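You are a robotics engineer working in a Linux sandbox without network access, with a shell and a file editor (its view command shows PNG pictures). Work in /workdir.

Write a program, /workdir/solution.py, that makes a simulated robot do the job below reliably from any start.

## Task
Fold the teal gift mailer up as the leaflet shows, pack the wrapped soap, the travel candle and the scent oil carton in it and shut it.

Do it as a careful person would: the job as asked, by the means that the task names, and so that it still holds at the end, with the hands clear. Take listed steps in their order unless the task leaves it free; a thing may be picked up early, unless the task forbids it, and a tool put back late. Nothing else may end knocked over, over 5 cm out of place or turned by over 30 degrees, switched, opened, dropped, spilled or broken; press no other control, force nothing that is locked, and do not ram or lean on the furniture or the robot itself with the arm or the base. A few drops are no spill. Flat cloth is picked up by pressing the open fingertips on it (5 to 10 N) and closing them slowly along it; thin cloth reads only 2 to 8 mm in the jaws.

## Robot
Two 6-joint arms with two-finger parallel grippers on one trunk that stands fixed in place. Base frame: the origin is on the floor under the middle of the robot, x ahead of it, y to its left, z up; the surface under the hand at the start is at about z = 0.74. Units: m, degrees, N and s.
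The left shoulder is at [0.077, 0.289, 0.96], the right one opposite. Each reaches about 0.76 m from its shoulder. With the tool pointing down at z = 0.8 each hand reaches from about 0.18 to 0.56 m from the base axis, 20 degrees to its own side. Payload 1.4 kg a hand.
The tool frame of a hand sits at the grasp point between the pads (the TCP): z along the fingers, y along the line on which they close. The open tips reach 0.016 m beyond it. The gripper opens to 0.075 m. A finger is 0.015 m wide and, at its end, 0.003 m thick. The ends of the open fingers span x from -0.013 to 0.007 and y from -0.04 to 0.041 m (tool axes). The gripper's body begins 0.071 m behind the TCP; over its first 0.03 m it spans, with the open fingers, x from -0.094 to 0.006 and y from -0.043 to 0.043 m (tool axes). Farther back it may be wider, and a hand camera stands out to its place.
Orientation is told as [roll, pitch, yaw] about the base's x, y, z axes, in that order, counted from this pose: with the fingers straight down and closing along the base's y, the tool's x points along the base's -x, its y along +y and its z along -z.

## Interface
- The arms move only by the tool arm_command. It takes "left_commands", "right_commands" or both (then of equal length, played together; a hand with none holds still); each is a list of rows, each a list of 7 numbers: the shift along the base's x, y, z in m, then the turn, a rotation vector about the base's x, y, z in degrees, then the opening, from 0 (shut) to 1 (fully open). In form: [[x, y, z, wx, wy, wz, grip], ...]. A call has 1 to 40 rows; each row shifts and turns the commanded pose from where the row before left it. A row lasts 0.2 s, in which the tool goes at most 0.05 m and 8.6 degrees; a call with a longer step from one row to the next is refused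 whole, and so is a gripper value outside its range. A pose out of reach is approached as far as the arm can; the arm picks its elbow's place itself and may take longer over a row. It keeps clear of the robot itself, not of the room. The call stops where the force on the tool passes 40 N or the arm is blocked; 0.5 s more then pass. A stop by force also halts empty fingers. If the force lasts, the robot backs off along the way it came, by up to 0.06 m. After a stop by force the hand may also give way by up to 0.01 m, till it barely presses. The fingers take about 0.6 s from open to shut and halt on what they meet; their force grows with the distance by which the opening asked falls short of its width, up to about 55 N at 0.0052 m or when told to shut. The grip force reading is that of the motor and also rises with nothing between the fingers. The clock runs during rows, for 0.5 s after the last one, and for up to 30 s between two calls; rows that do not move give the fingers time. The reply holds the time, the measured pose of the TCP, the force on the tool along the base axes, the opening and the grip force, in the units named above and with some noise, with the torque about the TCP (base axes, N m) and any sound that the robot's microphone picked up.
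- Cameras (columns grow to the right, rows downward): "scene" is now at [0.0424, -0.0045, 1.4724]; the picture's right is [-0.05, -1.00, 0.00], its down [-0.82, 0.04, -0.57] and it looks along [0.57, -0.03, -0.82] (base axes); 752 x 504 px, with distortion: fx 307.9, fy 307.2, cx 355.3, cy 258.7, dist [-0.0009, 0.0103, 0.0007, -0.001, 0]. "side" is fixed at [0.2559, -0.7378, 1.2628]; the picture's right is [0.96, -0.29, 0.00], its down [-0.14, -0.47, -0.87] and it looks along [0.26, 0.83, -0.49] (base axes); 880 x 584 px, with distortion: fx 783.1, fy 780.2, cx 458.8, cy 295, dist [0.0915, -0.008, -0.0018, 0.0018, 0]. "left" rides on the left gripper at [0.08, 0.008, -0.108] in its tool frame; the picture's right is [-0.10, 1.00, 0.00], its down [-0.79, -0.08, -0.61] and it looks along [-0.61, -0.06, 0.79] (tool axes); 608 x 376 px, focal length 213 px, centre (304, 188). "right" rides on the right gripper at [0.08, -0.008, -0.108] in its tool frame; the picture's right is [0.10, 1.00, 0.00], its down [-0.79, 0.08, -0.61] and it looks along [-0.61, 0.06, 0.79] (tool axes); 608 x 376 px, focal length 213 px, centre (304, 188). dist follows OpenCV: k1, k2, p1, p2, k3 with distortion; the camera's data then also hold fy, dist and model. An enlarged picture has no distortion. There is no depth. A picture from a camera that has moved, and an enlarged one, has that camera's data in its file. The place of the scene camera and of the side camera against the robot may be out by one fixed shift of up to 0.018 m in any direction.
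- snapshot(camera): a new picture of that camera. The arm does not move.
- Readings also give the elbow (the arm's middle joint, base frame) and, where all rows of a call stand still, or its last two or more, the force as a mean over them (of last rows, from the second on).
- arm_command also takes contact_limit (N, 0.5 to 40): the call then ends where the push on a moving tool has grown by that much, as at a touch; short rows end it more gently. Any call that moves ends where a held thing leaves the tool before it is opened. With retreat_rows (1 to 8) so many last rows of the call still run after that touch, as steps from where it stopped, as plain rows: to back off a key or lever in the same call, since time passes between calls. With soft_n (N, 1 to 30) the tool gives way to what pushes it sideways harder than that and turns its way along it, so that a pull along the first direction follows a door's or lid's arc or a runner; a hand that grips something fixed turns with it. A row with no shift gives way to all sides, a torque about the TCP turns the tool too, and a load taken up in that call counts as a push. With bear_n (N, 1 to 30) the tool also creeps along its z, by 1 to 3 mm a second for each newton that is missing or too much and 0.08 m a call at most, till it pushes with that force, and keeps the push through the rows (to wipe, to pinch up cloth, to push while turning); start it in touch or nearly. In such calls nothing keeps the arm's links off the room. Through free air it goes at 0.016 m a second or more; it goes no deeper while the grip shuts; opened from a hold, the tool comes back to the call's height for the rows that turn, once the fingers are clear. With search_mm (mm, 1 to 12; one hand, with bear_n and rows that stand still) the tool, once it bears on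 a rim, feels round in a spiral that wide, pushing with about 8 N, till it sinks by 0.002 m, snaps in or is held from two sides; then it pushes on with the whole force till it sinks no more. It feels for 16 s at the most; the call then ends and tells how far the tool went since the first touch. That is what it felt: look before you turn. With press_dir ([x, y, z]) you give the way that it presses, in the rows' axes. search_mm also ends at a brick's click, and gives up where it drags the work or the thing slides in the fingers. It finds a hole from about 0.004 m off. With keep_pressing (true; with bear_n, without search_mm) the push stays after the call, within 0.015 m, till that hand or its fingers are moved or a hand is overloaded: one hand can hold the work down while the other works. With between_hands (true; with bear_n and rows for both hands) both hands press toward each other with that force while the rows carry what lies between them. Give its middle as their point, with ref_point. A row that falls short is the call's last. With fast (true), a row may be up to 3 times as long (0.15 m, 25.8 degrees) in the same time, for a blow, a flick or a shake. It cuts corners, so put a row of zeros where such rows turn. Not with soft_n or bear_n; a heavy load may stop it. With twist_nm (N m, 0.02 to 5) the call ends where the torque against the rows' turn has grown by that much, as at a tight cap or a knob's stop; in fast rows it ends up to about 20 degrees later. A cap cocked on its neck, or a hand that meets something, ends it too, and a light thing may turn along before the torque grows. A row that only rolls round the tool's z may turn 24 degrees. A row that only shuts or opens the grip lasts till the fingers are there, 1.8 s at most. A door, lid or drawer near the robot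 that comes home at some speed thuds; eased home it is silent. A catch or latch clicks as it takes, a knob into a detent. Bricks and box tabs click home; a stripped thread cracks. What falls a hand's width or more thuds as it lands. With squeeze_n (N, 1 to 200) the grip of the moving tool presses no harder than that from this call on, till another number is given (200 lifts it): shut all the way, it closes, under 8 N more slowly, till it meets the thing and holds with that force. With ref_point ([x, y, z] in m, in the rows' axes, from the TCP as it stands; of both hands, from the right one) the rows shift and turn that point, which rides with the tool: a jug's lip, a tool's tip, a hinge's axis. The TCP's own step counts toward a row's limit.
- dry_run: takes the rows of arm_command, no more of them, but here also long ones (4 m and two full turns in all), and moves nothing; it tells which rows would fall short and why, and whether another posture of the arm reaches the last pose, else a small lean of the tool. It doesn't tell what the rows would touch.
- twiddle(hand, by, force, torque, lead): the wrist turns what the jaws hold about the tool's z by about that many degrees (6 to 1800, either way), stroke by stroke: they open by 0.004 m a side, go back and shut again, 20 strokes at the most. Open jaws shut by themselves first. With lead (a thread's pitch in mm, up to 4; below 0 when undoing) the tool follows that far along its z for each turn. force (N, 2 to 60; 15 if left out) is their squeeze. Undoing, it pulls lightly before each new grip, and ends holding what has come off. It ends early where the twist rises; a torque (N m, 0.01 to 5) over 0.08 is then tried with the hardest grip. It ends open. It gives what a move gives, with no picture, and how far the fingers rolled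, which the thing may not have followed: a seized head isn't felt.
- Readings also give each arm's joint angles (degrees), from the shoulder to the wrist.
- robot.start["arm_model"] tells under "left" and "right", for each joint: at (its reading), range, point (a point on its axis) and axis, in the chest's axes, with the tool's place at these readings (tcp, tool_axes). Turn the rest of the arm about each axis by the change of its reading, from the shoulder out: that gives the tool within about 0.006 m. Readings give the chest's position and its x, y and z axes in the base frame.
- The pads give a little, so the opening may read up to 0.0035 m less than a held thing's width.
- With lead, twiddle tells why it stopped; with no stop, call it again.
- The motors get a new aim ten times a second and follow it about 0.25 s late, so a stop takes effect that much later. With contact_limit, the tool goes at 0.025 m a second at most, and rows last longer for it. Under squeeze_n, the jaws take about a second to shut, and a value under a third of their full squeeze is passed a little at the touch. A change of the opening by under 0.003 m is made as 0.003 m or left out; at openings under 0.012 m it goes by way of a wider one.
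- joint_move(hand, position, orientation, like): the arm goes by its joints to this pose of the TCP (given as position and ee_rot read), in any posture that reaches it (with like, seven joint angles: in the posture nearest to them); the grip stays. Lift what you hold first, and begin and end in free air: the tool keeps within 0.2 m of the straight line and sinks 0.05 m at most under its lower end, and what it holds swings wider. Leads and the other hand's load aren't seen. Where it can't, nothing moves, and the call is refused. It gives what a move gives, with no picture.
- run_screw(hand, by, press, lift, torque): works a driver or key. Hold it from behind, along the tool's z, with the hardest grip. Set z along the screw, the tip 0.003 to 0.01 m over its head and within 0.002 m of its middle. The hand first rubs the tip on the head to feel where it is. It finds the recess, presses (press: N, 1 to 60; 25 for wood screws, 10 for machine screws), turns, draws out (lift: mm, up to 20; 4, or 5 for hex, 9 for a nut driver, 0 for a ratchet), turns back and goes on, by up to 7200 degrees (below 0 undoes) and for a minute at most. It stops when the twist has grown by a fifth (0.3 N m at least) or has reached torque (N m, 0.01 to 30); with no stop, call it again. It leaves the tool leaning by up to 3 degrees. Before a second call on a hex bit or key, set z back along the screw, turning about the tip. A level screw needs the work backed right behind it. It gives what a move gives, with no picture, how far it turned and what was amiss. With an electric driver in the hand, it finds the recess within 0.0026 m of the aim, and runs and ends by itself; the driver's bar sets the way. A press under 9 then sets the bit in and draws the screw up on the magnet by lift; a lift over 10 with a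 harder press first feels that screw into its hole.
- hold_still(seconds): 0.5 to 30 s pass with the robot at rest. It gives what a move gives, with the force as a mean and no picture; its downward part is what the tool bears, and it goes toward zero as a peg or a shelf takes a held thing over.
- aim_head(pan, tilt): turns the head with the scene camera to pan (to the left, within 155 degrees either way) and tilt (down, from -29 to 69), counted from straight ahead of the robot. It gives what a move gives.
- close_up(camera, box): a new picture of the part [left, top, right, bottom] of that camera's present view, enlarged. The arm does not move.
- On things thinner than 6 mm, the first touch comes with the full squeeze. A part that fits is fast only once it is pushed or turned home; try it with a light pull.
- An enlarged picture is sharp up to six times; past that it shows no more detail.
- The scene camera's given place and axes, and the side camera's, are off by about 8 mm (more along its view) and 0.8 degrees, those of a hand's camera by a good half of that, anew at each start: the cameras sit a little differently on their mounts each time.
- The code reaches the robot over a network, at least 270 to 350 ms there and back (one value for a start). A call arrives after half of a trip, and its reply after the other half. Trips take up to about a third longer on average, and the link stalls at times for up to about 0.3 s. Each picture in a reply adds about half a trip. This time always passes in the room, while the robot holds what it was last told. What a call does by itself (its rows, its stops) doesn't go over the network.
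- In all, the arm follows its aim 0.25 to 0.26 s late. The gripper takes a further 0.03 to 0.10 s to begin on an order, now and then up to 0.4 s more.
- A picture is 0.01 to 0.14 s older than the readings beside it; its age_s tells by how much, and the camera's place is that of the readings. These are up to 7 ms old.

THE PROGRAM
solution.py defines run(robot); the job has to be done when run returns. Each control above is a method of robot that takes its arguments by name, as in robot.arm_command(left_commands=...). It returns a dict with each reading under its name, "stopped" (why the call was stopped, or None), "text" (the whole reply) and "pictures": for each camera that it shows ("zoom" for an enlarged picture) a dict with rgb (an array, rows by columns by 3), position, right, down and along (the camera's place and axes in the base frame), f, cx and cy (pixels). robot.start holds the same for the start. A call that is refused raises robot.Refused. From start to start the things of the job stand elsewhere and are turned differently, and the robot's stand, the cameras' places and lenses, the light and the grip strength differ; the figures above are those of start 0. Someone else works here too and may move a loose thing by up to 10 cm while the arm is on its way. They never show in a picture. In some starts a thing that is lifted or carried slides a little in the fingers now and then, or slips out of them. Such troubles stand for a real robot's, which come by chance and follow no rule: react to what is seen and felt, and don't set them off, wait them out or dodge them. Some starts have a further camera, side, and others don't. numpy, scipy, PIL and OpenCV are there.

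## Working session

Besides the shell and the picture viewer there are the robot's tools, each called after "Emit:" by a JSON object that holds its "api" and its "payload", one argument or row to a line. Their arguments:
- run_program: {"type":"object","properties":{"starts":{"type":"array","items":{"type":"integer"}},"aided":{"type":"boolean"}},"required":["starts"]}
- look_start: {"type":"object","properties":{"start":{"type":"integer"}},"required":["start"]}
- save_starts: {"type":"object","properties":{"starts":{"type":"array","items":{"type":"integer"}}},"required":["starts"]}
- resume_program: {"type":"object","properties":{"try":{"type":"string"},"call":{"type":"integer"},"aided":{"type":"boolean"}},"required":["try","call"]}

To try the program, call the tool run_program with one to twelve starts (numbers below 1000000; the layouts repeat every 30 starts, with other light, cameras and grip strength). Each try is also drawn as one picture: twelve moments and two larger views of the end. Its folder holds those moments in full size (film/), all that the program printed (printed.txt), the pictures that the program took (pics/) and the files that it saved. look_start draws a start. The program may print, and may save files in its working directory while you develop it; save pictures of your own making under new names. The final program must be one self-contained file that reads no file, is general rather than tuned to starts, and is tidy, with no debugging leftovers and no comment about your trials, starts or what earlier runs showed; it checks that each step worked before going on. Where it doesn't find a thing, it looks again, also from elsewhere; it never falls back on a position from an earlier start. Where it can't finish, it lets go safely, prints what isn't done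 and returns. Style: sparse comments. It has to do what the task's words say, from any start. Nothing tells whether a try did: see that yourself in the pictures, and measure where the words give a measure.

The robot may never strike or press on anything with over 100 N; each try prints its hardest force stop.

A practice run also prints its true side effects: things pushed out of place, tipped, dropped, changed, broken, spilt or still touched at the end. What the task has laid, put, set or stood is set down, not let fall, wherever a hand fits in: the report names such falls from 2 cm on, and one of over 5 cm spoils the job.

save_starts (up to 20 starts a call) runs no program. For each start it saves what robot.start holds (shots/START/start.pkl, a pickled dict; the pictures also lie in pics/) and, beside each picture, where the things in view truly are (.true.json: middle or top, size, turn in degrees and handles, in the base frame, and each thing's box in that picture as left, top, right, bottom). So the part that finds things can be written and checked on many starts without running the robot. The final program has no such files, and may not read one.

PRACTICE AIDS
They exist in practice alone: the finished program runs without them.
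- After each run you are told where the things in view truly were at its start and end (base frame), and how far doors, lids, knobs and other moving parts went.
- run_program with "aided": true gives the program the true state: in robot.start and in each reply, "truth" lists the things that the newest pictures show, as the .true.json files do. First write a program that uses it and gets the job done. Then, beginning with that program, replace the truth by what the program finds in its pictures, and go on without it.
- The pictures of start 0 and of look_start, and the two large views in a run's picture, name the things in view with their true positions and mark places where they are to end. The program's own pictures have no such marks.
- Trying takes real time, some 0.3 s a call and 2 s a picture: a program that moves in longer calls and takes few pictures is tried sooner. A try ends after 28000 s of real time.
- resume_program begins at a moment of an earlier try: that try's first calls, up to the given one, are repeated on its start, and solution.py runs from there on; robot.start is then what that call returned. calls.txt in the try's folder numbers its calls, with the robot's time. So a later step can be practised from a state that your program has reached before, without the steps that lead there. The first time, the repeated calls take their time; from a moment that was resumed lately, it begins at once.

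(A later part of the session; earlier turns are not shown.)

```bash
cd /workdir && cat src/f.py src/g.py
```

```text
# ---------------------------------------------------------------- looking and moving about

# Where a hand looks at the blank from: along its reach, across it, height; lean back, lean aside, roll.
LOOKOUTS = [(-40, 0, 170, 10, 0, 0), (-60, 60, 110, 35, 25, 50), (20, 40, 70, 10, 35, -70),
            (-110, 0, 80, 42, 0, 0), (-20, -50, 90, 25, -30, -60), (-60, -40, 100, 15, -25, 75),
            (0, 0, 130, 20, 10, 30), (-70, 20, 120, 25, -10, -30)]


def posture(back=0.0, aside=0.0, roll=0.0):
    """Tool axes for a hand that leans toward -X and toward +Y, with its jaws turned from Y by roll."""
    along = -unit([-np.tan(np.radians(back)), np.tan(np.radians(aside)), 1])
    across = unit(np.cross(turn(EZ, roll) @ EY, along))
    return np.c_[across, np.cross(along, across), along]


def slant(side, toward, rise):
    """Tool axes for a low hand that comes from its side, swung toward -X and raised over the table."""
    return turn(EZ, side * toward) @ posture(0, side * (90 - rise))


class Station:
    """The robot at its table: both hands, the head's camera and what is known of the mailer."""

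    def __init__(self, robot):
        self.robot, self.hands = robot, Hands(robot)
        self.mailer = self.scene = self.table = self.last_look = None
        self.tabs = {s: 0 for s in SIDES}
        self.head_turn, self.head_shift = np.eye(3), np.zeros(3)

    def home(self, side):
        return Way((250, 460 if side == LEFT else -420, 920), DOWN)

    def park(self, *sides):
        ways = {s: Way(*self.hands.pose(s), self.hands.gaps[s]) for s in sides}
        self.hands.move({s: [way.but(max(0, TABLE + 120 - way.tip[2]) * EZ), self.home(s).but(gap=way.gap)]
                         for s, way in ways.items()}, step=45)

    def withdraw(self, side, back=60):
        """Let go, back the hand out along its fingers and raise it."""
        hands = self.hands
        way = Way(*hands.pose(side), hands.gaps[side])
        if hands.gap(side) > 1.5:
            way.gap = max(way.gap, hands.gap(side) + 14)
        out = way.but(-back * way.rot[:, 2] + (60 - back) * EZ, gap=way.gap and max(way.gap, 60))
        hands.move({side: [way] * 3 + [out, out.but(max(0, TABLE + 100 - out.tip[2]) * EZ)]}, step=25, squeeze_n=200)

    def get_clear(self):
        self.hands.carrying = False
        waiting = sorted(SIDES, key=lambda s: -self.hands.tip(s)[2])
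        for back in (60, 60, 25, 0, 0, -20, 0, 0):
            side = waiting.pop(0)
            try:
                if self.hands.tip(side)[2] < TABLE + 150:
                    self.withdraw(side, back)
                self.park(side)
            except Halted:
                waiting.append(side)
            if not waiting:
                return

    def corrected(self, picture):
        view = View(picture)
        view.rot, view.eye = self.head_turn @ view.rot, view.eye + self.head_shift
        return view

    def close_up(self, box):
        view = self.corrected(self.robot.close_up(camera='scene', box=box)['pictures']['zoom'])
        view.box = box
        return view

    def hand_view(self, side):
        hands = self.hands
        picture = hands.note(self.robot.snapshot(camera=NAME[side]))['pictures'][NAME[side]]
        sighting = Sighting(picture, hands.joints(side), hands.reading(side), hands.gap(side))
        sighting.view.rot, sighting.view.eye = sighting.expected(hands.arms[side])
        return sighting.view

    def enlarge(self, points, border=30):
        """A close-up from the head's camera that takes in these points."""
        pixels, size = self.scene.project(np.array(points)), self.scene.size
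        middle = (pixels.max(0) + pixels.min(0)) / 2
        half = size * np.clip(((np.ptp(pixels, axis=0) / 2 + border * self.scene.f / 800) / size).max(), 0.085, 0.5)
        middle = np.clip(middle, half, size - half)
        return self.close_up([int(v) for v in np.r_[middle - half, middle + half]])

    def picture_of(self, mailer, border=30):
        return self.enlarge(np.vstack(mailer.corners()), border)

    def survey(self):
        """Find the flat blank and set the head's camera right by it."""
        for pan in (6, 30, -20):
            self.hands.note(self.robot.aim_head(pan=pan, tilt=60))
            self.head_turn, self.head_shift = np.eye(3), np.zeros(3)
            self.scene = View(self.robot.snapshot(camera='scene')['pictures']['scene'])
            mailer, score = find_mailer(self.scene, Mailer((400, 100, 0)), range(-180, 180, 4), 450)
            if score < 0.6:
                continue
            view = self.picture_of(mailer)
            rot, eye = view.rot, view.eye
            fit_edges(mailer, view, [20, 12, 8, 6], place=(20, 20, 5))
            share, count = fit_edges(mailer, view, [8, 5, 3, 2, 2], camera=(1, 10))
            if share > 0.7 and count > 200:
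                self.mailer, self.head_turn, self.head_shift = mailer, view.rot @ rot.T, view.eye - eye
                self.table = Table(self.overview(), mailer)
                return
        raise GiveUp('the flat mailer was not found')

    def lookout(self, side, spec, gap):
        arm, (along, across, height, back, aside, roll) = self.hands.arms[side], spec
        out = self.mailer.at(20, 0, 0) - arm.points[0]
        facing = turn(EZ, np.degrees(np.arctan2(out[1], out[0])))
        rot, distance = facing @ posture(back, side * aside, side * roll), np.hypot(*out[:2]) + along
        for _ in range(12):
            tip = vec(*arm.points[0][:2], TABLE) + facing @ vec(distance, side * across, height)
            if arm.margin(Way(tip, rot)) > 5:
                return Way(tip, rot, gap)
            distance += 25 * np.sign(430 - distance)
        return None

    def calibrate_arm(self, side):
        """Learn how the arm truly stands from its own camera's pictures of the blank."""
        hands, arm, sightings = self.hands, self.hands.arms[side], []
        for i, spec in enumerate(LOOKOUTS):
            way = self.lookout(side, spec, 0.0 if i % 2 else FULL_GAP)
            if way is None or len(sightings) >= 6:
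                continue
            hands.move({side: way}, step=45, rest=3)
            picture = hands.note(self.robot.snapshot(camera=NAME[side]))['pictures'][NAME[side]]
            hands.trim(side)
            sighting = Sighting(picture, hands.joints(side), hands.reading(side), hands.gap(side))
            if locate_camera(arm, sighting, self.mailer, rough=len(sightings) < 2):
                sightings.append(sighting)
                fit_arm(arm, sightings)
        self.park(side)
        fingertips = find_fingertips(arm, sightings)
        misfits = fit_arm(arm, sightings, fingertips)
        say('calibrated', side, np.round(misfits, 1), len(fingertips), arm.offsets, arm.shift, arm.lens_shift)  # dev
        return len(fingertips) > 0 and sum(m < 5 for m in misfits) >= 5

    def calibrate(self):
        for _ in range(4):
            try:
                self.park(*SIDES)
                self.survey()
                if all(map(self.calibrate_arm, SIDES)) and fit_edges(
                        self.mailer, self.picture_of(self.mailer), [2], place=(0.1, 0.1, 0.1))[0] > 0.7:
                    return
            except Halted as why:
                say('   HALTED', why)  # dev
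                self.get_clear()
        raise GiveUp('the arms could not be calibrated')

    def overview(self):
        self.scene = self.corrected(self.robot.snapshot(camera='scene')['pictures']['scene'])
        return self.scene

    def look(self, before):
        """With the hands out of the way, see where the mailer is and how it is folded now."""
        m = self.mailer
        fixed = [(name, s) for s in SIDES if self.tabs[s] for name in (*ROLL, 'front ear', 'back ear')]
        fixed += ['base'] + ['front', 'back'] * all(self.tabs.values())
        fixed += [('wing', s) for s in SIDES if m.angles['lid'] > 35]
        for attempt in range(4):
            shut = ['lid', 'tuck'] if m.angles['lid'] > 60 and attempt == 0 else []
            creases = [name for name in PANELS if name not in fixed + shut]
            view = self.enlarge(np.vstack(m.corners() + Mailer(m.place, before.angles).corners()), 40)
            dev_keep(self, view, m, before, creases)  # dev
            m = read_creases(m, view, creases)
            share, count = fit_edges(m, view, [2], place=(0.1, 0.1, 0.1))
            dev_seen(self, m, view, share, count)  # dev
            if share > (0.3 if attempt > 1 else 0.45) and count > 50:
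                self.mailer, self.last_look = m, view
                return
            m = find_mailer(self.overview(), before if attempt % 2 else self.mailer, range(-60, 61, 3), 170)[0]
        raise GiveUp('the mailer is not to be seen')

    def confirm(self):
        """Make sure that no card has turned up where there was none at the last look."""
        view = self.close_up(self.last_look.box)
        scale = view.f / np.linalg.norm(self.mailer.at(0, 0, 0) - view.eye)
        leaning = [self.mailer.folded({'back': self.mailer.angles['back'] + a}) for a in (-10, 0, 10)]
        known = np.max([self.last_look.teal] + [silhouette(m, view) for m in leaning], 0).astype('uint8')
        known = cv2.dilate(known, np.ones((int(8 * scale),) * 2))
        fresh = cv2.morphologyEx((view.teal > known).astype('uint8'), cv2.MORPH_OPEN, np.ones((3, 3)))
        if fresh.sum() > 100 * scale ** 2: say('   confirm', fresh.sum() / scale ** 2)  # dev
        if fresh.sum() > 900 * scale ** 2:
            raise Halted('the mailer has moved')

# ---------------------------------------------------------------- handling the card


def jut(rot, direction):
    """How far the end of a finger stands out from its middle in a direction."""
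    x, y, z = direction @ rot
    return max(6.2 * x, -4.5 * x) + 1.3 * (1 - z)


def pressing(point, rot, force=0.0):
    return Way(point + jut(rot, -EZ) * EZ, rot, 0, -force * EZ)


def behind(mailer, name, point, rot, push=0.0, draw=0.0, clear=0.0):
    """A fingertip on the outside of a panel, pushing it in and toward its crease."""
    (axes, shift), outward = mailer.frames()[name], PANELS[name].outward
    normal = axes[:, 2]
    return Way(axes @ vec(*point, 0) + shift - (jut(rot, normal) + clear) * normal, rot, 0,
               push * normal - draw * axes @ outward)


def moment(name, angle, rest):
    """Roughly what it takes, in N mm, to bend a crease from its rest to an angle."""
    kind = name if isinstance(name, str) else name[0]
    limit = {'front': 230, 'back': 230, 'lid': 170, 'tuck': 140, 'front ear': 50, 'back ear': 50}.get(kind, 105)
    return limit * np.clip((angle - rest) / max(12, 0.7 * rest), 0, 1)


def rest_after(peak):
    """The angle to which a crease springs back."""
    return max(0.0, 0.6 * (peak - 16))


def first_fit(options, margin):
    """The first option with a good margin of reach, or else the best one."""
    best = (-np.inf, None)
    for option in options:
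        best = max(best, (margin(option), option), key=lambda pair: pair[0])
        if best[0] > 6:
            break
    if best[0] < 2: say('   posture', best[1] if isinstance(best[1], tuple) else '', best[0])  # dev
    return best[1]


class Handler(Station):
    untouched = False  # nothing has been folded since the last look

    def easiest(self, side, options, ways):
        return first_fit(options, lambda option: min(map(self.hands.arms[side].margin, ways(option))))

    def stance(self, side, postures, point, force=0.0, height=CARD):
        """Tool axes with which a fingertip can bear on a point of the mailer."""
        m = self.mailer
        return m.rot @ posture(*self.easiest(
            side, postures, lambda p: [pressing(m.at(*point, height), m.rot @ posture(*p), force)]))

    def travel(self, side, way, height=90):
        """Go to a waypoint by way of a safe height, slowing down toward the end."""
        tip, rot = self.hands.pose(side)
        level = max(TABLE + height, min(tip[2], way.tip[2]))
        drop = max(0, level - way.tip[2])
        self.hands.move({side: [Way((*tip[:2], max(level, tip[2])), rot, self.hands.gaps[side]), way.but(drop * EZ)]
                         + [way.but(z * EZ) for z in (26, 13, 5, 0) if z < drop]}, rest=2)
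        self.hands.trim(side)
        if self.untouched:
            self.confirm()

    def press(self, spots, force):
        """Set fingertips on the card and bear down: spots gives a point and tool axes for each hand."""
        for side, (point, rot) in spots.items():
            self.travel(side, pressing(point + 8 * EZ, rot))
        self.hands.move({s: [pressing(p - 2 * EZ, rot)] * 2 + [pressing(p, rot, force)]
                         for s, (p, rot) in spots.items()}, step=8)

    def hold(self, side, point, postures, force, height=CARD):
        self.press({side: (self.mailer.at(*point, height), self.stance(side, postures, point, force, height))}, force)

    def lift_off(self, *sides, height=30):
        ways = {s: Way(*self.hands.pose(s), self.hands.gaps[s]) for s in sides}
        self.hands.move({s: [way, way.but(height * EZ)] for s, way in ways.items()})

    def pry(self, side, name, edge, span, rot, top):
        """Bend a flat flap up with one hand: one finger bears on the card behind the crease, the
        other takes the flap by its cut edge, and the hand rocks over the first."""
        hands, panel = self.hands, PANELS[name]
        out, axis = self.mailer.rot @ panel.outward, self.mailer.rot @ panel.axis
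        pivot = self.mailer.at(*edge, CARD + jut(rot, -EZ)) - span * out

        def rocked(angle, lift, gap, inner=0.0, outer=0.0):
            half = turn(axis, angle) @ out * (gap / 2 + 1)
            return Way(pivot + half + lift * EZ, turn(axis, angle) @ rot, gap,
                       -(inner + outer) * EZ, (inner - outer) * np.cross(half, EZ))

        wide = span + 5
        self.travel(side, rocked(-2.3, 6, wide))
        hands.move({side: [rocked(-2.3, -2, wide)] * 2 + [rocked(-2.3, 0, wide, 22, 5)]}, step=6)
        hands.move({side: rocked(-2.3, 0, span - 1, 22, 5).but(gap=0)}, squeeze_n=12, rest=7)
        tr(self, f'pinched {hands.gap(side):.1f}', side)  # dev
        hands.move({side: [rocked(a, 0, span - 1, 25, -min(3, a / 4)).but(gap=0) for a in np.linspace(0, top, 8)]})
        tr(self, f'rocked {hands.gap(side):.1f}', side)  # dev
        hands.move({side: [rocked(top, 0, span - 1, 12).but(gap=span + 12)] * 2 + [
            rocked(top / 2, 0, span + 12, 4), rocked(top / 2, 50, span + 12)]}, squeeze_n=200)

    def sweep(self, side, path, angles, most=4.0):
        """Follow path(angle, extra push) through the angles, pushing harder where the fingertip falls behind."""
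        extra, self.untouched = 0.0, False
        for start, end in zip(angles, angles[1:]):
            steps = np.linspace(start, end, 4)[1:]
            for _ in range(3):
                self.hands.move({side: [path(a, extra) for a in steps]}, step=12)
                way = path(end, 0.0)
                lag = (way.tip - self.hands.tip(side)) @ unit(path(end, 1.0).force - way.force)
                extra, steps = np.clip(extra + 0.15 * lag, 0, most), [end]
                trace(self, f'  a{end:.0f} extra {extra:.1f}', side, way)  # dev
                if lag < 5:
                    break

    def follow(self, side, ways, most, gain=0.11, near=5.5):
        """Take the fingertip through the waypoints, with more force where it is held back. Returns its last lag."""
        hands, extra, self.untouched = self.hands, np.zeros(3), False
        for way in ways:
            for _ in range(3):
                hands.move({side: way.but(force=way.force + extra)}, step=10)
                lag = way.tip - hands.tip(side)
                extra = np.clip(extra + gain * lag, -most, most)
                trace(self, f'  gap {way.gap:.0f} extra {extra @ self.mailer.rot}', side, way)  # dev
                if np.linalg.norm(lag) < near:
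                    break
            if np.linalg.norm(lag) > 16:
                break
        return np.linalg.norm(lag)

    def on_wall(self, side, place, lean, down=0.0):
        """Jaws shut on the top of a side wall."""
        m = Mailer(place)
        return Way(m.at(-12, 90 * side, 39), m.rot @ posture(lean), 0, -down * EZ)

    def grip_wall(self, side, down, *places):
        """Take the box by a side wall, in a way that also suits these other places."""
        place = self.mailer.place
        lean = self.easiest(side, (33, 39, 44), lambda b: [self.on_wall(side, p, b, down) for p in (place, *places)])
        way = self.on_wall(side, place, lean)
        self.travel(side, way.but(38 * EZ, gap=30), height=110)
        self.hands.move({side: way.but(gap=30)}, step=15, rest=1)
        self.hands.move({side: way}, squeeze_n=25, rest=5)
        if not 6 < self.hands.gap(side) < 12:
            raise Halted('the wall is not in the jaws')
        self.hands.move({side: self.on_wall(side, place, lean, down)}, step=8)
        return lean

    def let_go_wall(self, side):
        way = Way(*self.hands.pose(side), 28)
        self.hands.move({side: [way.but(gap=0), way, way, way.but(-45 * way.rot[:, 2]), way.but(
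            -45 * way.rot[:, 2] + 50 * EZ)]}, step=20, squeeze_n=200)

    def slide_box(self, route):
        """Slide the box along a list of places, held by a side wall."""
        side = max((s for s in SIDES if self.tabs[s]),
                   key=lambda s: min(self.hands.arms[s].margin(self.on_wall(s, p, 36)) for p in (route[0], route[-1])))
        lean = self.grip_wall(side, 1.0, route[-1])
        self.hands.move({side: [self.on_wall(side, p, lean, 1.0) for p in route]}, step=15, rest=2)
        self.let_go_wall(side)
        self.mailer.place = route[-1].copy()

    def slide_blank(self, route, force=6):
        """Slide the unfolded mailer along a list of places, with a fingertip on each side panel."""
        def ways(side, lean, places):
            rot = posture(lean[0], side * lean[1], side * lean[2])
            return [pressing(Mailer(place).at(-10, 118 * side, CARD), rot, force) for place in places]

        leans = ((10, 15, 0), (15, 30, -45), (25, 38, -45), (0, 15, -60), (-12, 15, -80), (-22, 10, -80))
        paths = {s: ways(s, self.easiest(s, leans, lambda lean: ways(s, lean, route[::2] + route[-1:])), route)
                 for s in SIDES}
        self.press({s: (self.mailer.at(-10, 118 * s, CARD), path[0].rot) for s, path in paths.items()}, force)
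        self.hands.move({s: [b.but(force=b.force + (0.42 * force + 2) * unit(b.tip - a.tip)) for a, b in zip(path, path[1:])]
                         for s, path in paths.items()}, step=15, rest=1)
        self.lift_off(*SIDES)
        self.mailer.place = route[-1].copy()

    def route(self, ideal, room, slack=1.5):
        """A way over the bare table to the best place for the work, or None if the mailer lies well enough.
        Each row of ideal gives a y, and the x and heading that suit the arms there."""
        m, table = self.mailer, self.table
        foot = m.local(m.surface())
        foot = foot[foot[:, 2] < 65]
        shift, (ys, xs, headings) = np.mean([arm.shift for arm in self.hands.arms.values()], 0), np.array(ideal).T

        def clearance(place):
            return table.clearance(foot @ turn(EZ, place[2]).T + place)

        def cost(place):
            x, y = place[:2] - shift[:2]
            overhang = max(0, table.edge + 95 - place[0])
            return (((x - np.interp(y, ys, xs)) / 22) ** 2 + ((place[2] - np.interp(y, ys, headings)) / 4.5) ** 2
                    + ((y - ys[0]) / 60) ** 2 + (overhang / 8) ** 2)

        now = clearance(m.place)
        places = np.mgrid[340:500:8, 20:360:8, -6:26:2].reshape(3, -1).T.astype(float)
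        for goal in sorted(places, key=cost):
            if cost(m.place) + max(0, 0.75 * room - now) / 3 < 1.15 * cost(goal) + slack:
                return None
            for detour in (0, 40, 80, 130) if clearance(goal) >= room else ():
                stops = [m.place, m.place + detour * EY, goal + detour * EY, goal]
                route = [m.place] + [p for a, b in zip(stops, stops[1:]) for p in np.linspace(
                    a, b, int(np.ceil(np.linalg.norm((b - a) * [1, 1, 3]) / 25)) + 1)[1:]]
                if min(map(clearance, route)) >= min(now - 3, 8):
                    return route
        return None
```

```bash
cd /workdir && cat src/h.py
```

```text
# ---------------------------------------------------------------- making the box

# How the hand stands (lean back, lean aside, roll) at each angle of an ear, stroke by stroke.
FRONT_STROKE = [(-70, 15, 15, -60), (-30, 15, 35, -60), (30, 22, 40, -60), (90, 15, 40, -60), (150, 3, 40, -60)]
FIRST_BACK_STROKE = [(-20, 12, 45, 0), (50, 20, 45, 0), (90, 20, 45, 8)]
LAST_BACK_STROKE = [(90, 35, 42, -90), (125, 32, 35, -90)]


def locked(side):
    """The creases that a finished side wall fixes."""
    return {(name, side): angle for name, angle in {**ROLL, 'front ear': 90, 'back ear': 90}.items()} | {'front': 88, 'back': 88}


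class Builder(Handler):
    def __init__(self, robot):
        super().__init__(robot)
        self.pried = set()

    def pry_front(self):
        rot = self.stance(LEFT, [(0, a, -90) for a in (0, 12, -12)], (-80, 50), 27)
        self.pry(LEFT, 'front', (-108.7, 50), 60, rot, 32 if self.mailer.angles['front'] < 4 else 40)

    def scoop(self, point, roll=15.0, force=(0, 0, 0)):
        """The open left hand, lying low, with its lower fingertip at a point."""
        rot = self.mailer.rot @ slant(LEFT, 25, 22) @ turn(EZ, roll)
        return Way(point + rot[:, 1] * FULL_GAP / 2 * np.sign(rot[2, 1]), rot, FULL_GAP, force)

    def raise_back(self):
        """Pressing the bent front flap flat tips the rest of the blank up, and a finger gets under the lid."""
        m, hands = self.mailer, self.hands
        spot, rot = m.at(-88, -30, CARD), self.stance(RIGHT, [(20, -35, 90), (30, -40, 90)], (-88, -30), 8)
        self.travel(RIGHT, pressing(spot + (10 + 40 * sin(m.angles['front'])) * EZ, rot))
        self.untouched = False
        hands.move({RIGHT: [pressing(spot, rot), pressing(spot, rot, 8)]}, step=8)
        self.travel(LEFT, self.scoop(m.at(120, 165, 17)), height=150)
        hands.move({LEFT: [self.scoop(m.at(145, 110, 17)), self.scoop(m.at(157, 85, 25))]}, step=15)
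        tr(self, 'under', LEFT, RIGHT, fresh=True)  # dev
        self.lift_off(RIGHT)
        self.hold(RIGHT, (-25, -30), [(30, -35, 90), (35, -40, 90)], 16)

        def at(angle):
            normal = m.way(-sin(angle), 0, cos(angle))
            return self.scoop(m.at(54 + 104 * cos(angle), 85, 104 * sin(angle)), 0.55 * angle + 7, 2 * normal)

        hands.move({LEFT: [at(a) for a in (30, 50, 70, 90)]}, step=15, rest=1)
        tr(self, 'raised', LEFT, RIGHT, fresh=True)  # dev
        hands.move({LEFT: [at(a) for a in (75, 60, 45, 30)] + [at(30).but(m.way(-25, 100, 30), force=0 * EZ)]}, step=20)
        self.lift_off(RIGHT, height=15)
        m.angles['back'] = 40

    def before_front(self, rest):
        """The left fingertip's path on the outside of the front wall."""
        m = self.mailer
        rot = self.stance(LEFT, [(b, 20, -90) for b in (30, 25, 20, 15)], (-112, 42))
        lean = np.degrees(np.arctan2(rot[:, 2] @ m.way(1, 0, 0), -rot[2, 2]))

        def at(angle, extra=0.0, clear=0.0):
            radius = np.interp(angle, (15, 45, 100, 140), (47, 45, 45, 43))
            clear += (54.6 - radius) * np.tan(np.radians(np.clip(100 - lean - angle, 0, 60)))
            push = (moment('front', angle, rest) + 27 * max(0, angle - 134)) / radius
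            draw = push * np.interp(angle, (30, 70), (0.7, 0))
            return behind(m.folded({'front': angle}), 'front', (-54.1 - radius, 42), rot, push + extra, draw, clear)

        start = at(rest, clear=6)
        start.tip[2] = max(start.tip[2], TABLE + jut(rot, -EZ) + 2)
        self.travel(LEFT, start.but(m.way(-6, 0, 0)))
        return at

    def fold_front(self, peak=154):
        self.hold(RIGHT, (20, -35), [(10, -45, 0), (18, -45, 0), (25, -45, 0)], 22)
        rest = self.mailer.angles['front']
        at = self.before_front(rest)
        self.sweep(LEFT, at, [*np.linspace(rest, 130, int((130 - rest) / 20) + 2), (130 + peak) / 2, peak])
        tr(self, 'peak', LEFT, RIGHT, fresh=True)  # dev
        self.hands.move({LEFT: [at(a) for a in (140, 130, 115, 100)] + [at(88, 0, 12)]}, step=15)
        self.lift_off(LEFT, height=50)
        self.lift_off(RIGHT, height=60)
        self.mailer.angles['front'] = rest_after(peak)

    def behind_lid(self, angle, extra=0.0, rest=999.0, slid=0.0):
        """The left fingertip behind the lid, with the back wall at this angle; slid takes it down onto the wall."""
        m, radius = self.mailer, 106 - 63 * slid
        toward, rise = np.interp(angle, (60, 110), (25, 10)), np.interp(angle, (60, 110), (22, 33)) + 27 * slid
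        push = (moment('back', angle, rest) + 27 * max(0, angle - 134)) / radius
        return behind(m.folded({'back': angle}), 'back', (54.1 + radius, 76 - 14 * slid),
                      m.rot @ slant(LEFT, toward, rise), push + extra)

    def reach_behind_lid(self):
        start = self.behind_lid(self.mailer.angles['back'] - 14)
        self.travel(LEFT, start.but(-90 * start.rot[:, 2]))
        self.untouched = False
        self.hands.move({LEFT: start}, step=20)

    def fold_back(self, peak=152):
        m, rest = self.mailer, self.mailer.angles['back']
        self.hold(RIGHT, (-15, -122), [(0, -40, 0), (10, -45, 0)], 22)
        self.reach_behind_lid()
        self.sweep(LEFT, lambda a, extra: self.behind_lid(a, extra, rest), np.linspace(rest, 126, 4), most=1)
        self.hands.move({LEFT: [self.behind_lid(124, 0, 68, k) for k in (0.25, 0.5, 0.75, 1)]}, step=12, rest=1)
        self.sweep(LEFT, lambda a, extra: self.behind_lid(a, extra, 68, 1), [124, 134, (134 + peak) / 2, peak])
        tr(self, 'peak', LEFT, RIGHT, fresh=True)  # dev
        ways = [self.behind_lid(a, 0, 86, 1) for a in (140, 130, 115, 100, 85)]
        self.hands.move({LEFT: ways + [ways[-1].but(m.way(25, 0, 0)), ways[-1].but(m.way(25, 120, 60))]}, step=18)
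        self.lift_off(RIGHT)
        m.angles['back'] = rest_after(peak)

    def stroke_ear(self, name, stroke, peak, room=10):
        m, side = self.mailer, name[1]
        rest, (angles, *leans) = m.angles[name], np.array(stroke).T

        def at(angle, rest, clear=0.0):
            back, aside, roll = (np.interp(angle, angles, lean) for lean in leans)
            point = (71 * np.sign(PANELS[name].outline[0, 0]), 126 * side)
            return behind(m.folded({name: angle}), name, point, m.rot @ posture(back, side * aside, side * roll),
                          moment(name, angle, rest) / 36, 0, clear)

        start, after = at(min(rest, 75) - 8, rest, clear=room), max(rest, rest_after(peak))
        self.travel(side, start.but(m.way(0, 45 * side, 45)), height=70)
        self.untouched = False
        self.hands.move({side: [start] + [at(a, rest) for a in np.arange(peak, rest - 8, -12)[::-1]]}, step=15, rest=1)
        tr(self, f'ear {peak:.0f}', side, fresh=True)  # dev
        ways = [at(after + k * (peak - after), after, c) for k, c in ((0.7, 0), (0.4, 2), (0.1, 6), (-0.1, 10))]
        self.hands.move({side: ways + [ways[-1].but(m.way(0, 55 * side, 55))]}, step=20)
        m.angles[name] = after

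    def hold_panel(self, side):
        self.hold(side, (0, 125 * side), [(b, a * side, -90 * side) for b, a in ((15, 25), (20, 40))], 20)

    def fold_ears(self, side, least=82):
        angles, front, back = self.mailer.angles, ('front ear', side), ('back ear', side)
        if angles['outer', -side] < 20:
            self.hold_panel(-side)
        else:
            self.grip_wall(-side, 12)
        if angles[back] < 25:
            self.stroke_ear(back, FIRST_BACK_STROKE, 86)
        if angles[front] < least:
            self.stroke_ear(front, FRONT_STROKE, 164, room=17)
        if angles[back] < least:
            self.stroke_ear(back, LAST_BACK_STROKE, 164)
        self.withdraw(-side)

    def square_walls(self):
        """Nudge the front and back wall upright, so that the ears lie under the side walls' tops."""
        m = self.mailer
        self.hold_panel(RIGHT)
        self.reach_behind_lid()
        ways = [self.behind_lid(a, 0, 78) for a in (80, 90, 98, 98, 88, 76, 68)]
        self.hands.move({LEFT: ways + [ways[-1].but(m.way(0, 120, 30))]}, step=15)
        self.hands.move({LEFT: Way(m.at(-110, 200, 130), m.rot @ posture(20, 20, -90))})
        at = self.before_front(m.angles['front'])
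        self.hands.move({LEFT: [at(85), at(96, 1), at(96, 1), at(88), at(78, 0, 10)]}, step=8)
        self.lift_off(LEFT, RIGHT, height=50)
        m.angles.update(front=85, back=85)

    def pry_side(self, side, top=35):
        """Lift the free edge of a side panel. Beside a raised lid, the hand has to lean and keep to the front."""
        m, name = self.mailer, ('inner', side)
        edges = ({27: (-10, 208.8), 21: (-27, 211.2), 34: (-10, 208.8), 15: (-32, 211.2)} if m.angles['back'] > 25
                 else {lean: (0, 208.8) for lean in (8, -3, 18, 28, -14)})

        def margin(option):
            hand, lean = option
            return min(self.hands.arms[hand].margin(pressing(
                m.at(edges[lean][0], y * side, z), m.rot @ turn(PANELS[name].axis, rock) @ posture(lean), 27))
                for y, z, rock in ((178, 9, 0), (174, 20, top)))

        hand, lean = first_fit([(hand, lean) for lean in edges for hand in (side, -side)], margin)
        self.pry(hand, name, edges[lean] * vec(1, side), 60, m.rot @ posture(lean), top)
        m.angles[name] = 12
        self.pried.add(side)

    def rolling(self, side, angle, lean):
        """The finger that rolls a side wall over. The angle is that of the inner wall against the table."""
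        m = self.mailer
        outer, top, inner = ((name, side) for name in ('outer', 'top', 'inner'))
        first = m.angles[top] + m.angles[inner]
        wall = np.clip(angle - first - np.interp(angle - first, (0, 30), (0, 15)), m.angles[outer], 90)
        strip = np.clip(angle - wall - m.angles[inner] - 10, m.angles[top], 80)
        shape = m.folded({outer: wall, top: strip, inner: angle - wall - strip})
        reach = np.interp(angle, (min(first, 30), 55), (38, 17))
        rot = m.rot @ posture(np.interp(angle, (55, 110), (15, lean)), side * np.interp(angle, (55, 110, 170), (45, 25, 0)))
        way = behind(shape, inner, (0, (155.1 + reach) * side), rot)
        push = np.interp(angle, (115, 130), (1.4, 4.6))
        gap = np.interp(angle, (115, 150), (0, 1)) * max(0, 110 - side * m.local(way.tip)[1])
        return way.but(side * gap / 2 * rot[:, 1], gap=gap,
                       force=push * m.way(0, -side * sin(min(angle, 180)), cos(min(angle, 180))))

    def astride(self, side, lean, gap, height, down=0.0, clear=0.0):
        """Open jaws on both sides of a side wall, the outer finger close to it."""
        m = self.mailer
        return Way(m.at(0, side * (94.6 + clear - gap / 2), height), m.rot @ posture(lean), gap, -down * EZ)

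    def shearing(self, side, lean, tilt, along=-5.0, height=17.0, squeeze=36.0):
        """Jaws shut on a side wall and tilted toward the box, which drives the inner wall down."""
        m = self.mailer
        rot = m.rot @ turn(EX, side * tilt) @ posture(lean)
        return Way(m.at(along, 85 * side, height) + side * rot[:, 1] * (4.5 * cos(tilt) + 20 * sin(tilt)), rot, 0,
                   -16 * EZ, m.way(side * squeeze * 35 * min(1, tilt / 3), 0, 0))

    def wall_lean(self, side):
        return self.easiest(side, (27, 33, 39), lambda b: [self.shearing(side, b, tilt) for tilt in (0, 17)])

    def hold_base(self, side):
        """Bear on the base, with the hand leaning between the front wall and the lid."""
        m = self.mailer
        spots = [(m.at(75 * sin(back) / cos(back) - 46, 56 * side, CARD), m.rot @ posture(back, aside * side))
                 for back, aside in ((23, 15), (19, 17), (15, 20), (32, 20))]
        self.press({side: self.easiest(side, spots, lambda spot: [pressing(*spot, 18)])}, 18)

    def shear_home(self, side, lean, squeeze):
        """With the jaws astride a rolled wall: reach down, pinch it, drive the tabs into their slots and let go."""
        m, hands, others = self.mailer, self.hands, self.hands.clicks - self.tabs[side]
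        down, self.untouched = 1.0, False
        for _ in range(7):
            hands.move({side: self.astride(side, lean, 32, 21, down)}, step=6, rest=1)
            tr(self, f'down {down:.1f} {hands.gap(side):.1f}', side, fresh=True)  # dev
            high = m.local(hands.tip(side))[2] - 21
            if -5 < high < 4:
                break
            down = down + min(0.25 * high, 2) if high > 0 else min(down, 1) + 0.15 * high
        try:
            hands.move({side: [self.astride(side, lean, gap, 21, 1) for gap in (28, 24, 20, 16)]}, step=6)
            hands.move({side: self.astride(side, lean, 9, 21, 1).but(gap=0)}, squeeze_n=squeeze, rest=5)
            along, _, height = m.local(hands.tip(side))
            tr(self, f'pinched {hands.gap(side):.1f}', side, fresh=True)  # dev
            if not 6 < hands.gap(side) < 14:
                raise Halted('the side wall is not in the jaws')
            m.angles.update(locked(side))
            if hands.tip(-side)[2] < TABLE + 50:
                self.park(-side)
            for tilt in (0, 9, 14, 18, 22):
                hands.move({side: self.shearing(side, lean, tilt, along, height, squeeze)}, step=5, rest=1)
                tr(self, f'tilt {tilt} {hands.gap(side):.1f}', side, fresh=True)  # dev
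                if hands.clicks - others >= 2:
                    break
        finally:
            self.tabs[side] = hands.clicks - others
        if not self.tabs[side]:
            # A wall that has not locked springs against the jaws, and would take the box up with them.
            tilt = 0
            hands.move({side: self.shearing(side, lean, 0, along, height).but(force=-3 * EZ)}, step=5)
            self.hold_base(-side)
        loose = self.shearing(side, lean, tilt, along, height, 0).but(force=-2 * EZ)
        hands.move({side: [loose.but(gap=gap) for gap in (0, 14 + tilt, 18 + tilt)] + [
            self.astride(side, lean, *step) for step in ((36, 30, 0, 6), (44, 60, 0, 12), (60, 125, 0, 15))]},
            step=12, squeeze_n=200)

    def roll_over(self, side, lean):
        """Get a fingertip under the pried edge and roll the side panel up and over."""
        m, hands, first = self.mailer, self.hands, self.mailer.rolled(side)
        start = self.rolling(side, first, lean).but(force=0 * EZ)
        if first < 30:
            start.tip = m.at(0, 197 * side, jut(start.rot, -EZ))
            outside = start.but(m.way(0, 22 * side, 0))
            self.travel(side, outside.but(7 * EZ))
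            hands.move({side: outside.but(-6 * EZ)}, step=6, rest=1)
            say('   table', hands.tip(side)[2] - start.tip[2])  # dev
            start.tip[2] = outside.tip[2] = min(hands.tip(side)[2], start.tip[2] + 5) + 2.5
            hands.move({side: [outside.but(4 * EZ), outside, start]}, step=10)
            tr(self, 'under', side)  # dev
        else:
            self.travel(side, start.but(m.way(0, 25 * side * sin(first), -25 * cos(first))), height=130)
            hands.move({side: start}, step=10)
        self.pried.discard(side)
        hands.move({side: [self.rolling(side, a, lean) for a in np.arange(195, first + 4, -7.8)[::-1]]}, step=15)
        tr(self, 'rolled', side, fresh=True)  # dev
        if m.local(hands.tip(side))[2] < 43:
            raise Halted('the side panel has not come along')

    def roll_again(self, side, lean):
        """Raise a curled side panel that has sprung back with the outer finger, and bend it in with the inner one."""
        m, first = self.mailer, self.mailer.angles['outer', side]

        def at(wall, tilt, gap, down=0.0, clear=0.0):
            rot = m.rot @ turn(EX, -side * tilt) @ posture(lean * (1 - tilt / 100))
            way = behind(m.folded({('outer', side): wall}), ('outer', side), (0, 136 * side), rot, 2 * (not clear), 0, clear)
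            return way.but(-side * gap / 2 * rot[:, 1], gap=gap, force=way.force - down * EZ)

        start = at(first, 47, 75, clear=10)
        self.travel(side, start.but(-60 * start.rot[:, 2]), height=150)
        self.hands.move({side: [start] + [at(a, 47, np.interp(a, (60, 90), (75, 62))) for a in np.linspace(first, 90, 5)]
                         + [at(90, 30, 50, 1), at(90, 15, 42, 3), at(90, 5, 38, 4)]}, step=10)

    def roll_side(self, side):
        m, lean = self.mailer, self.wall_lean(side)
        self.hold_base(-side)
        if m.angles['top', side] + m.angles['inner', side] < 65:
            self.roll_over(side, lean)
            self.hands.move({side: self.astride(side, lean, 36, 44, 2, 8)}, step=5)
        else:
            self.roll_again(side, lean)
        tr(self, 'bent', side, fresh=True)  # dev
        self.hands.move({side: self.astride(side, lean, 33, 33, 2, 1)}, step=5)
        self.shear_home(side, lean, 36)

    def seat_side(self, side):
        """Another go at the tabs of a wall that stands but has not clicked home."""
        lean = self.wall_lean(side)
        self.travel(side, self.astride(side, lean, 32, 80, 0, 10), height=110)
        self.hands.move({side: self.astride(side, lean, 32, 30, 0, 10)}, step=12)
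        self.shear_home(side, lean, 55)
```

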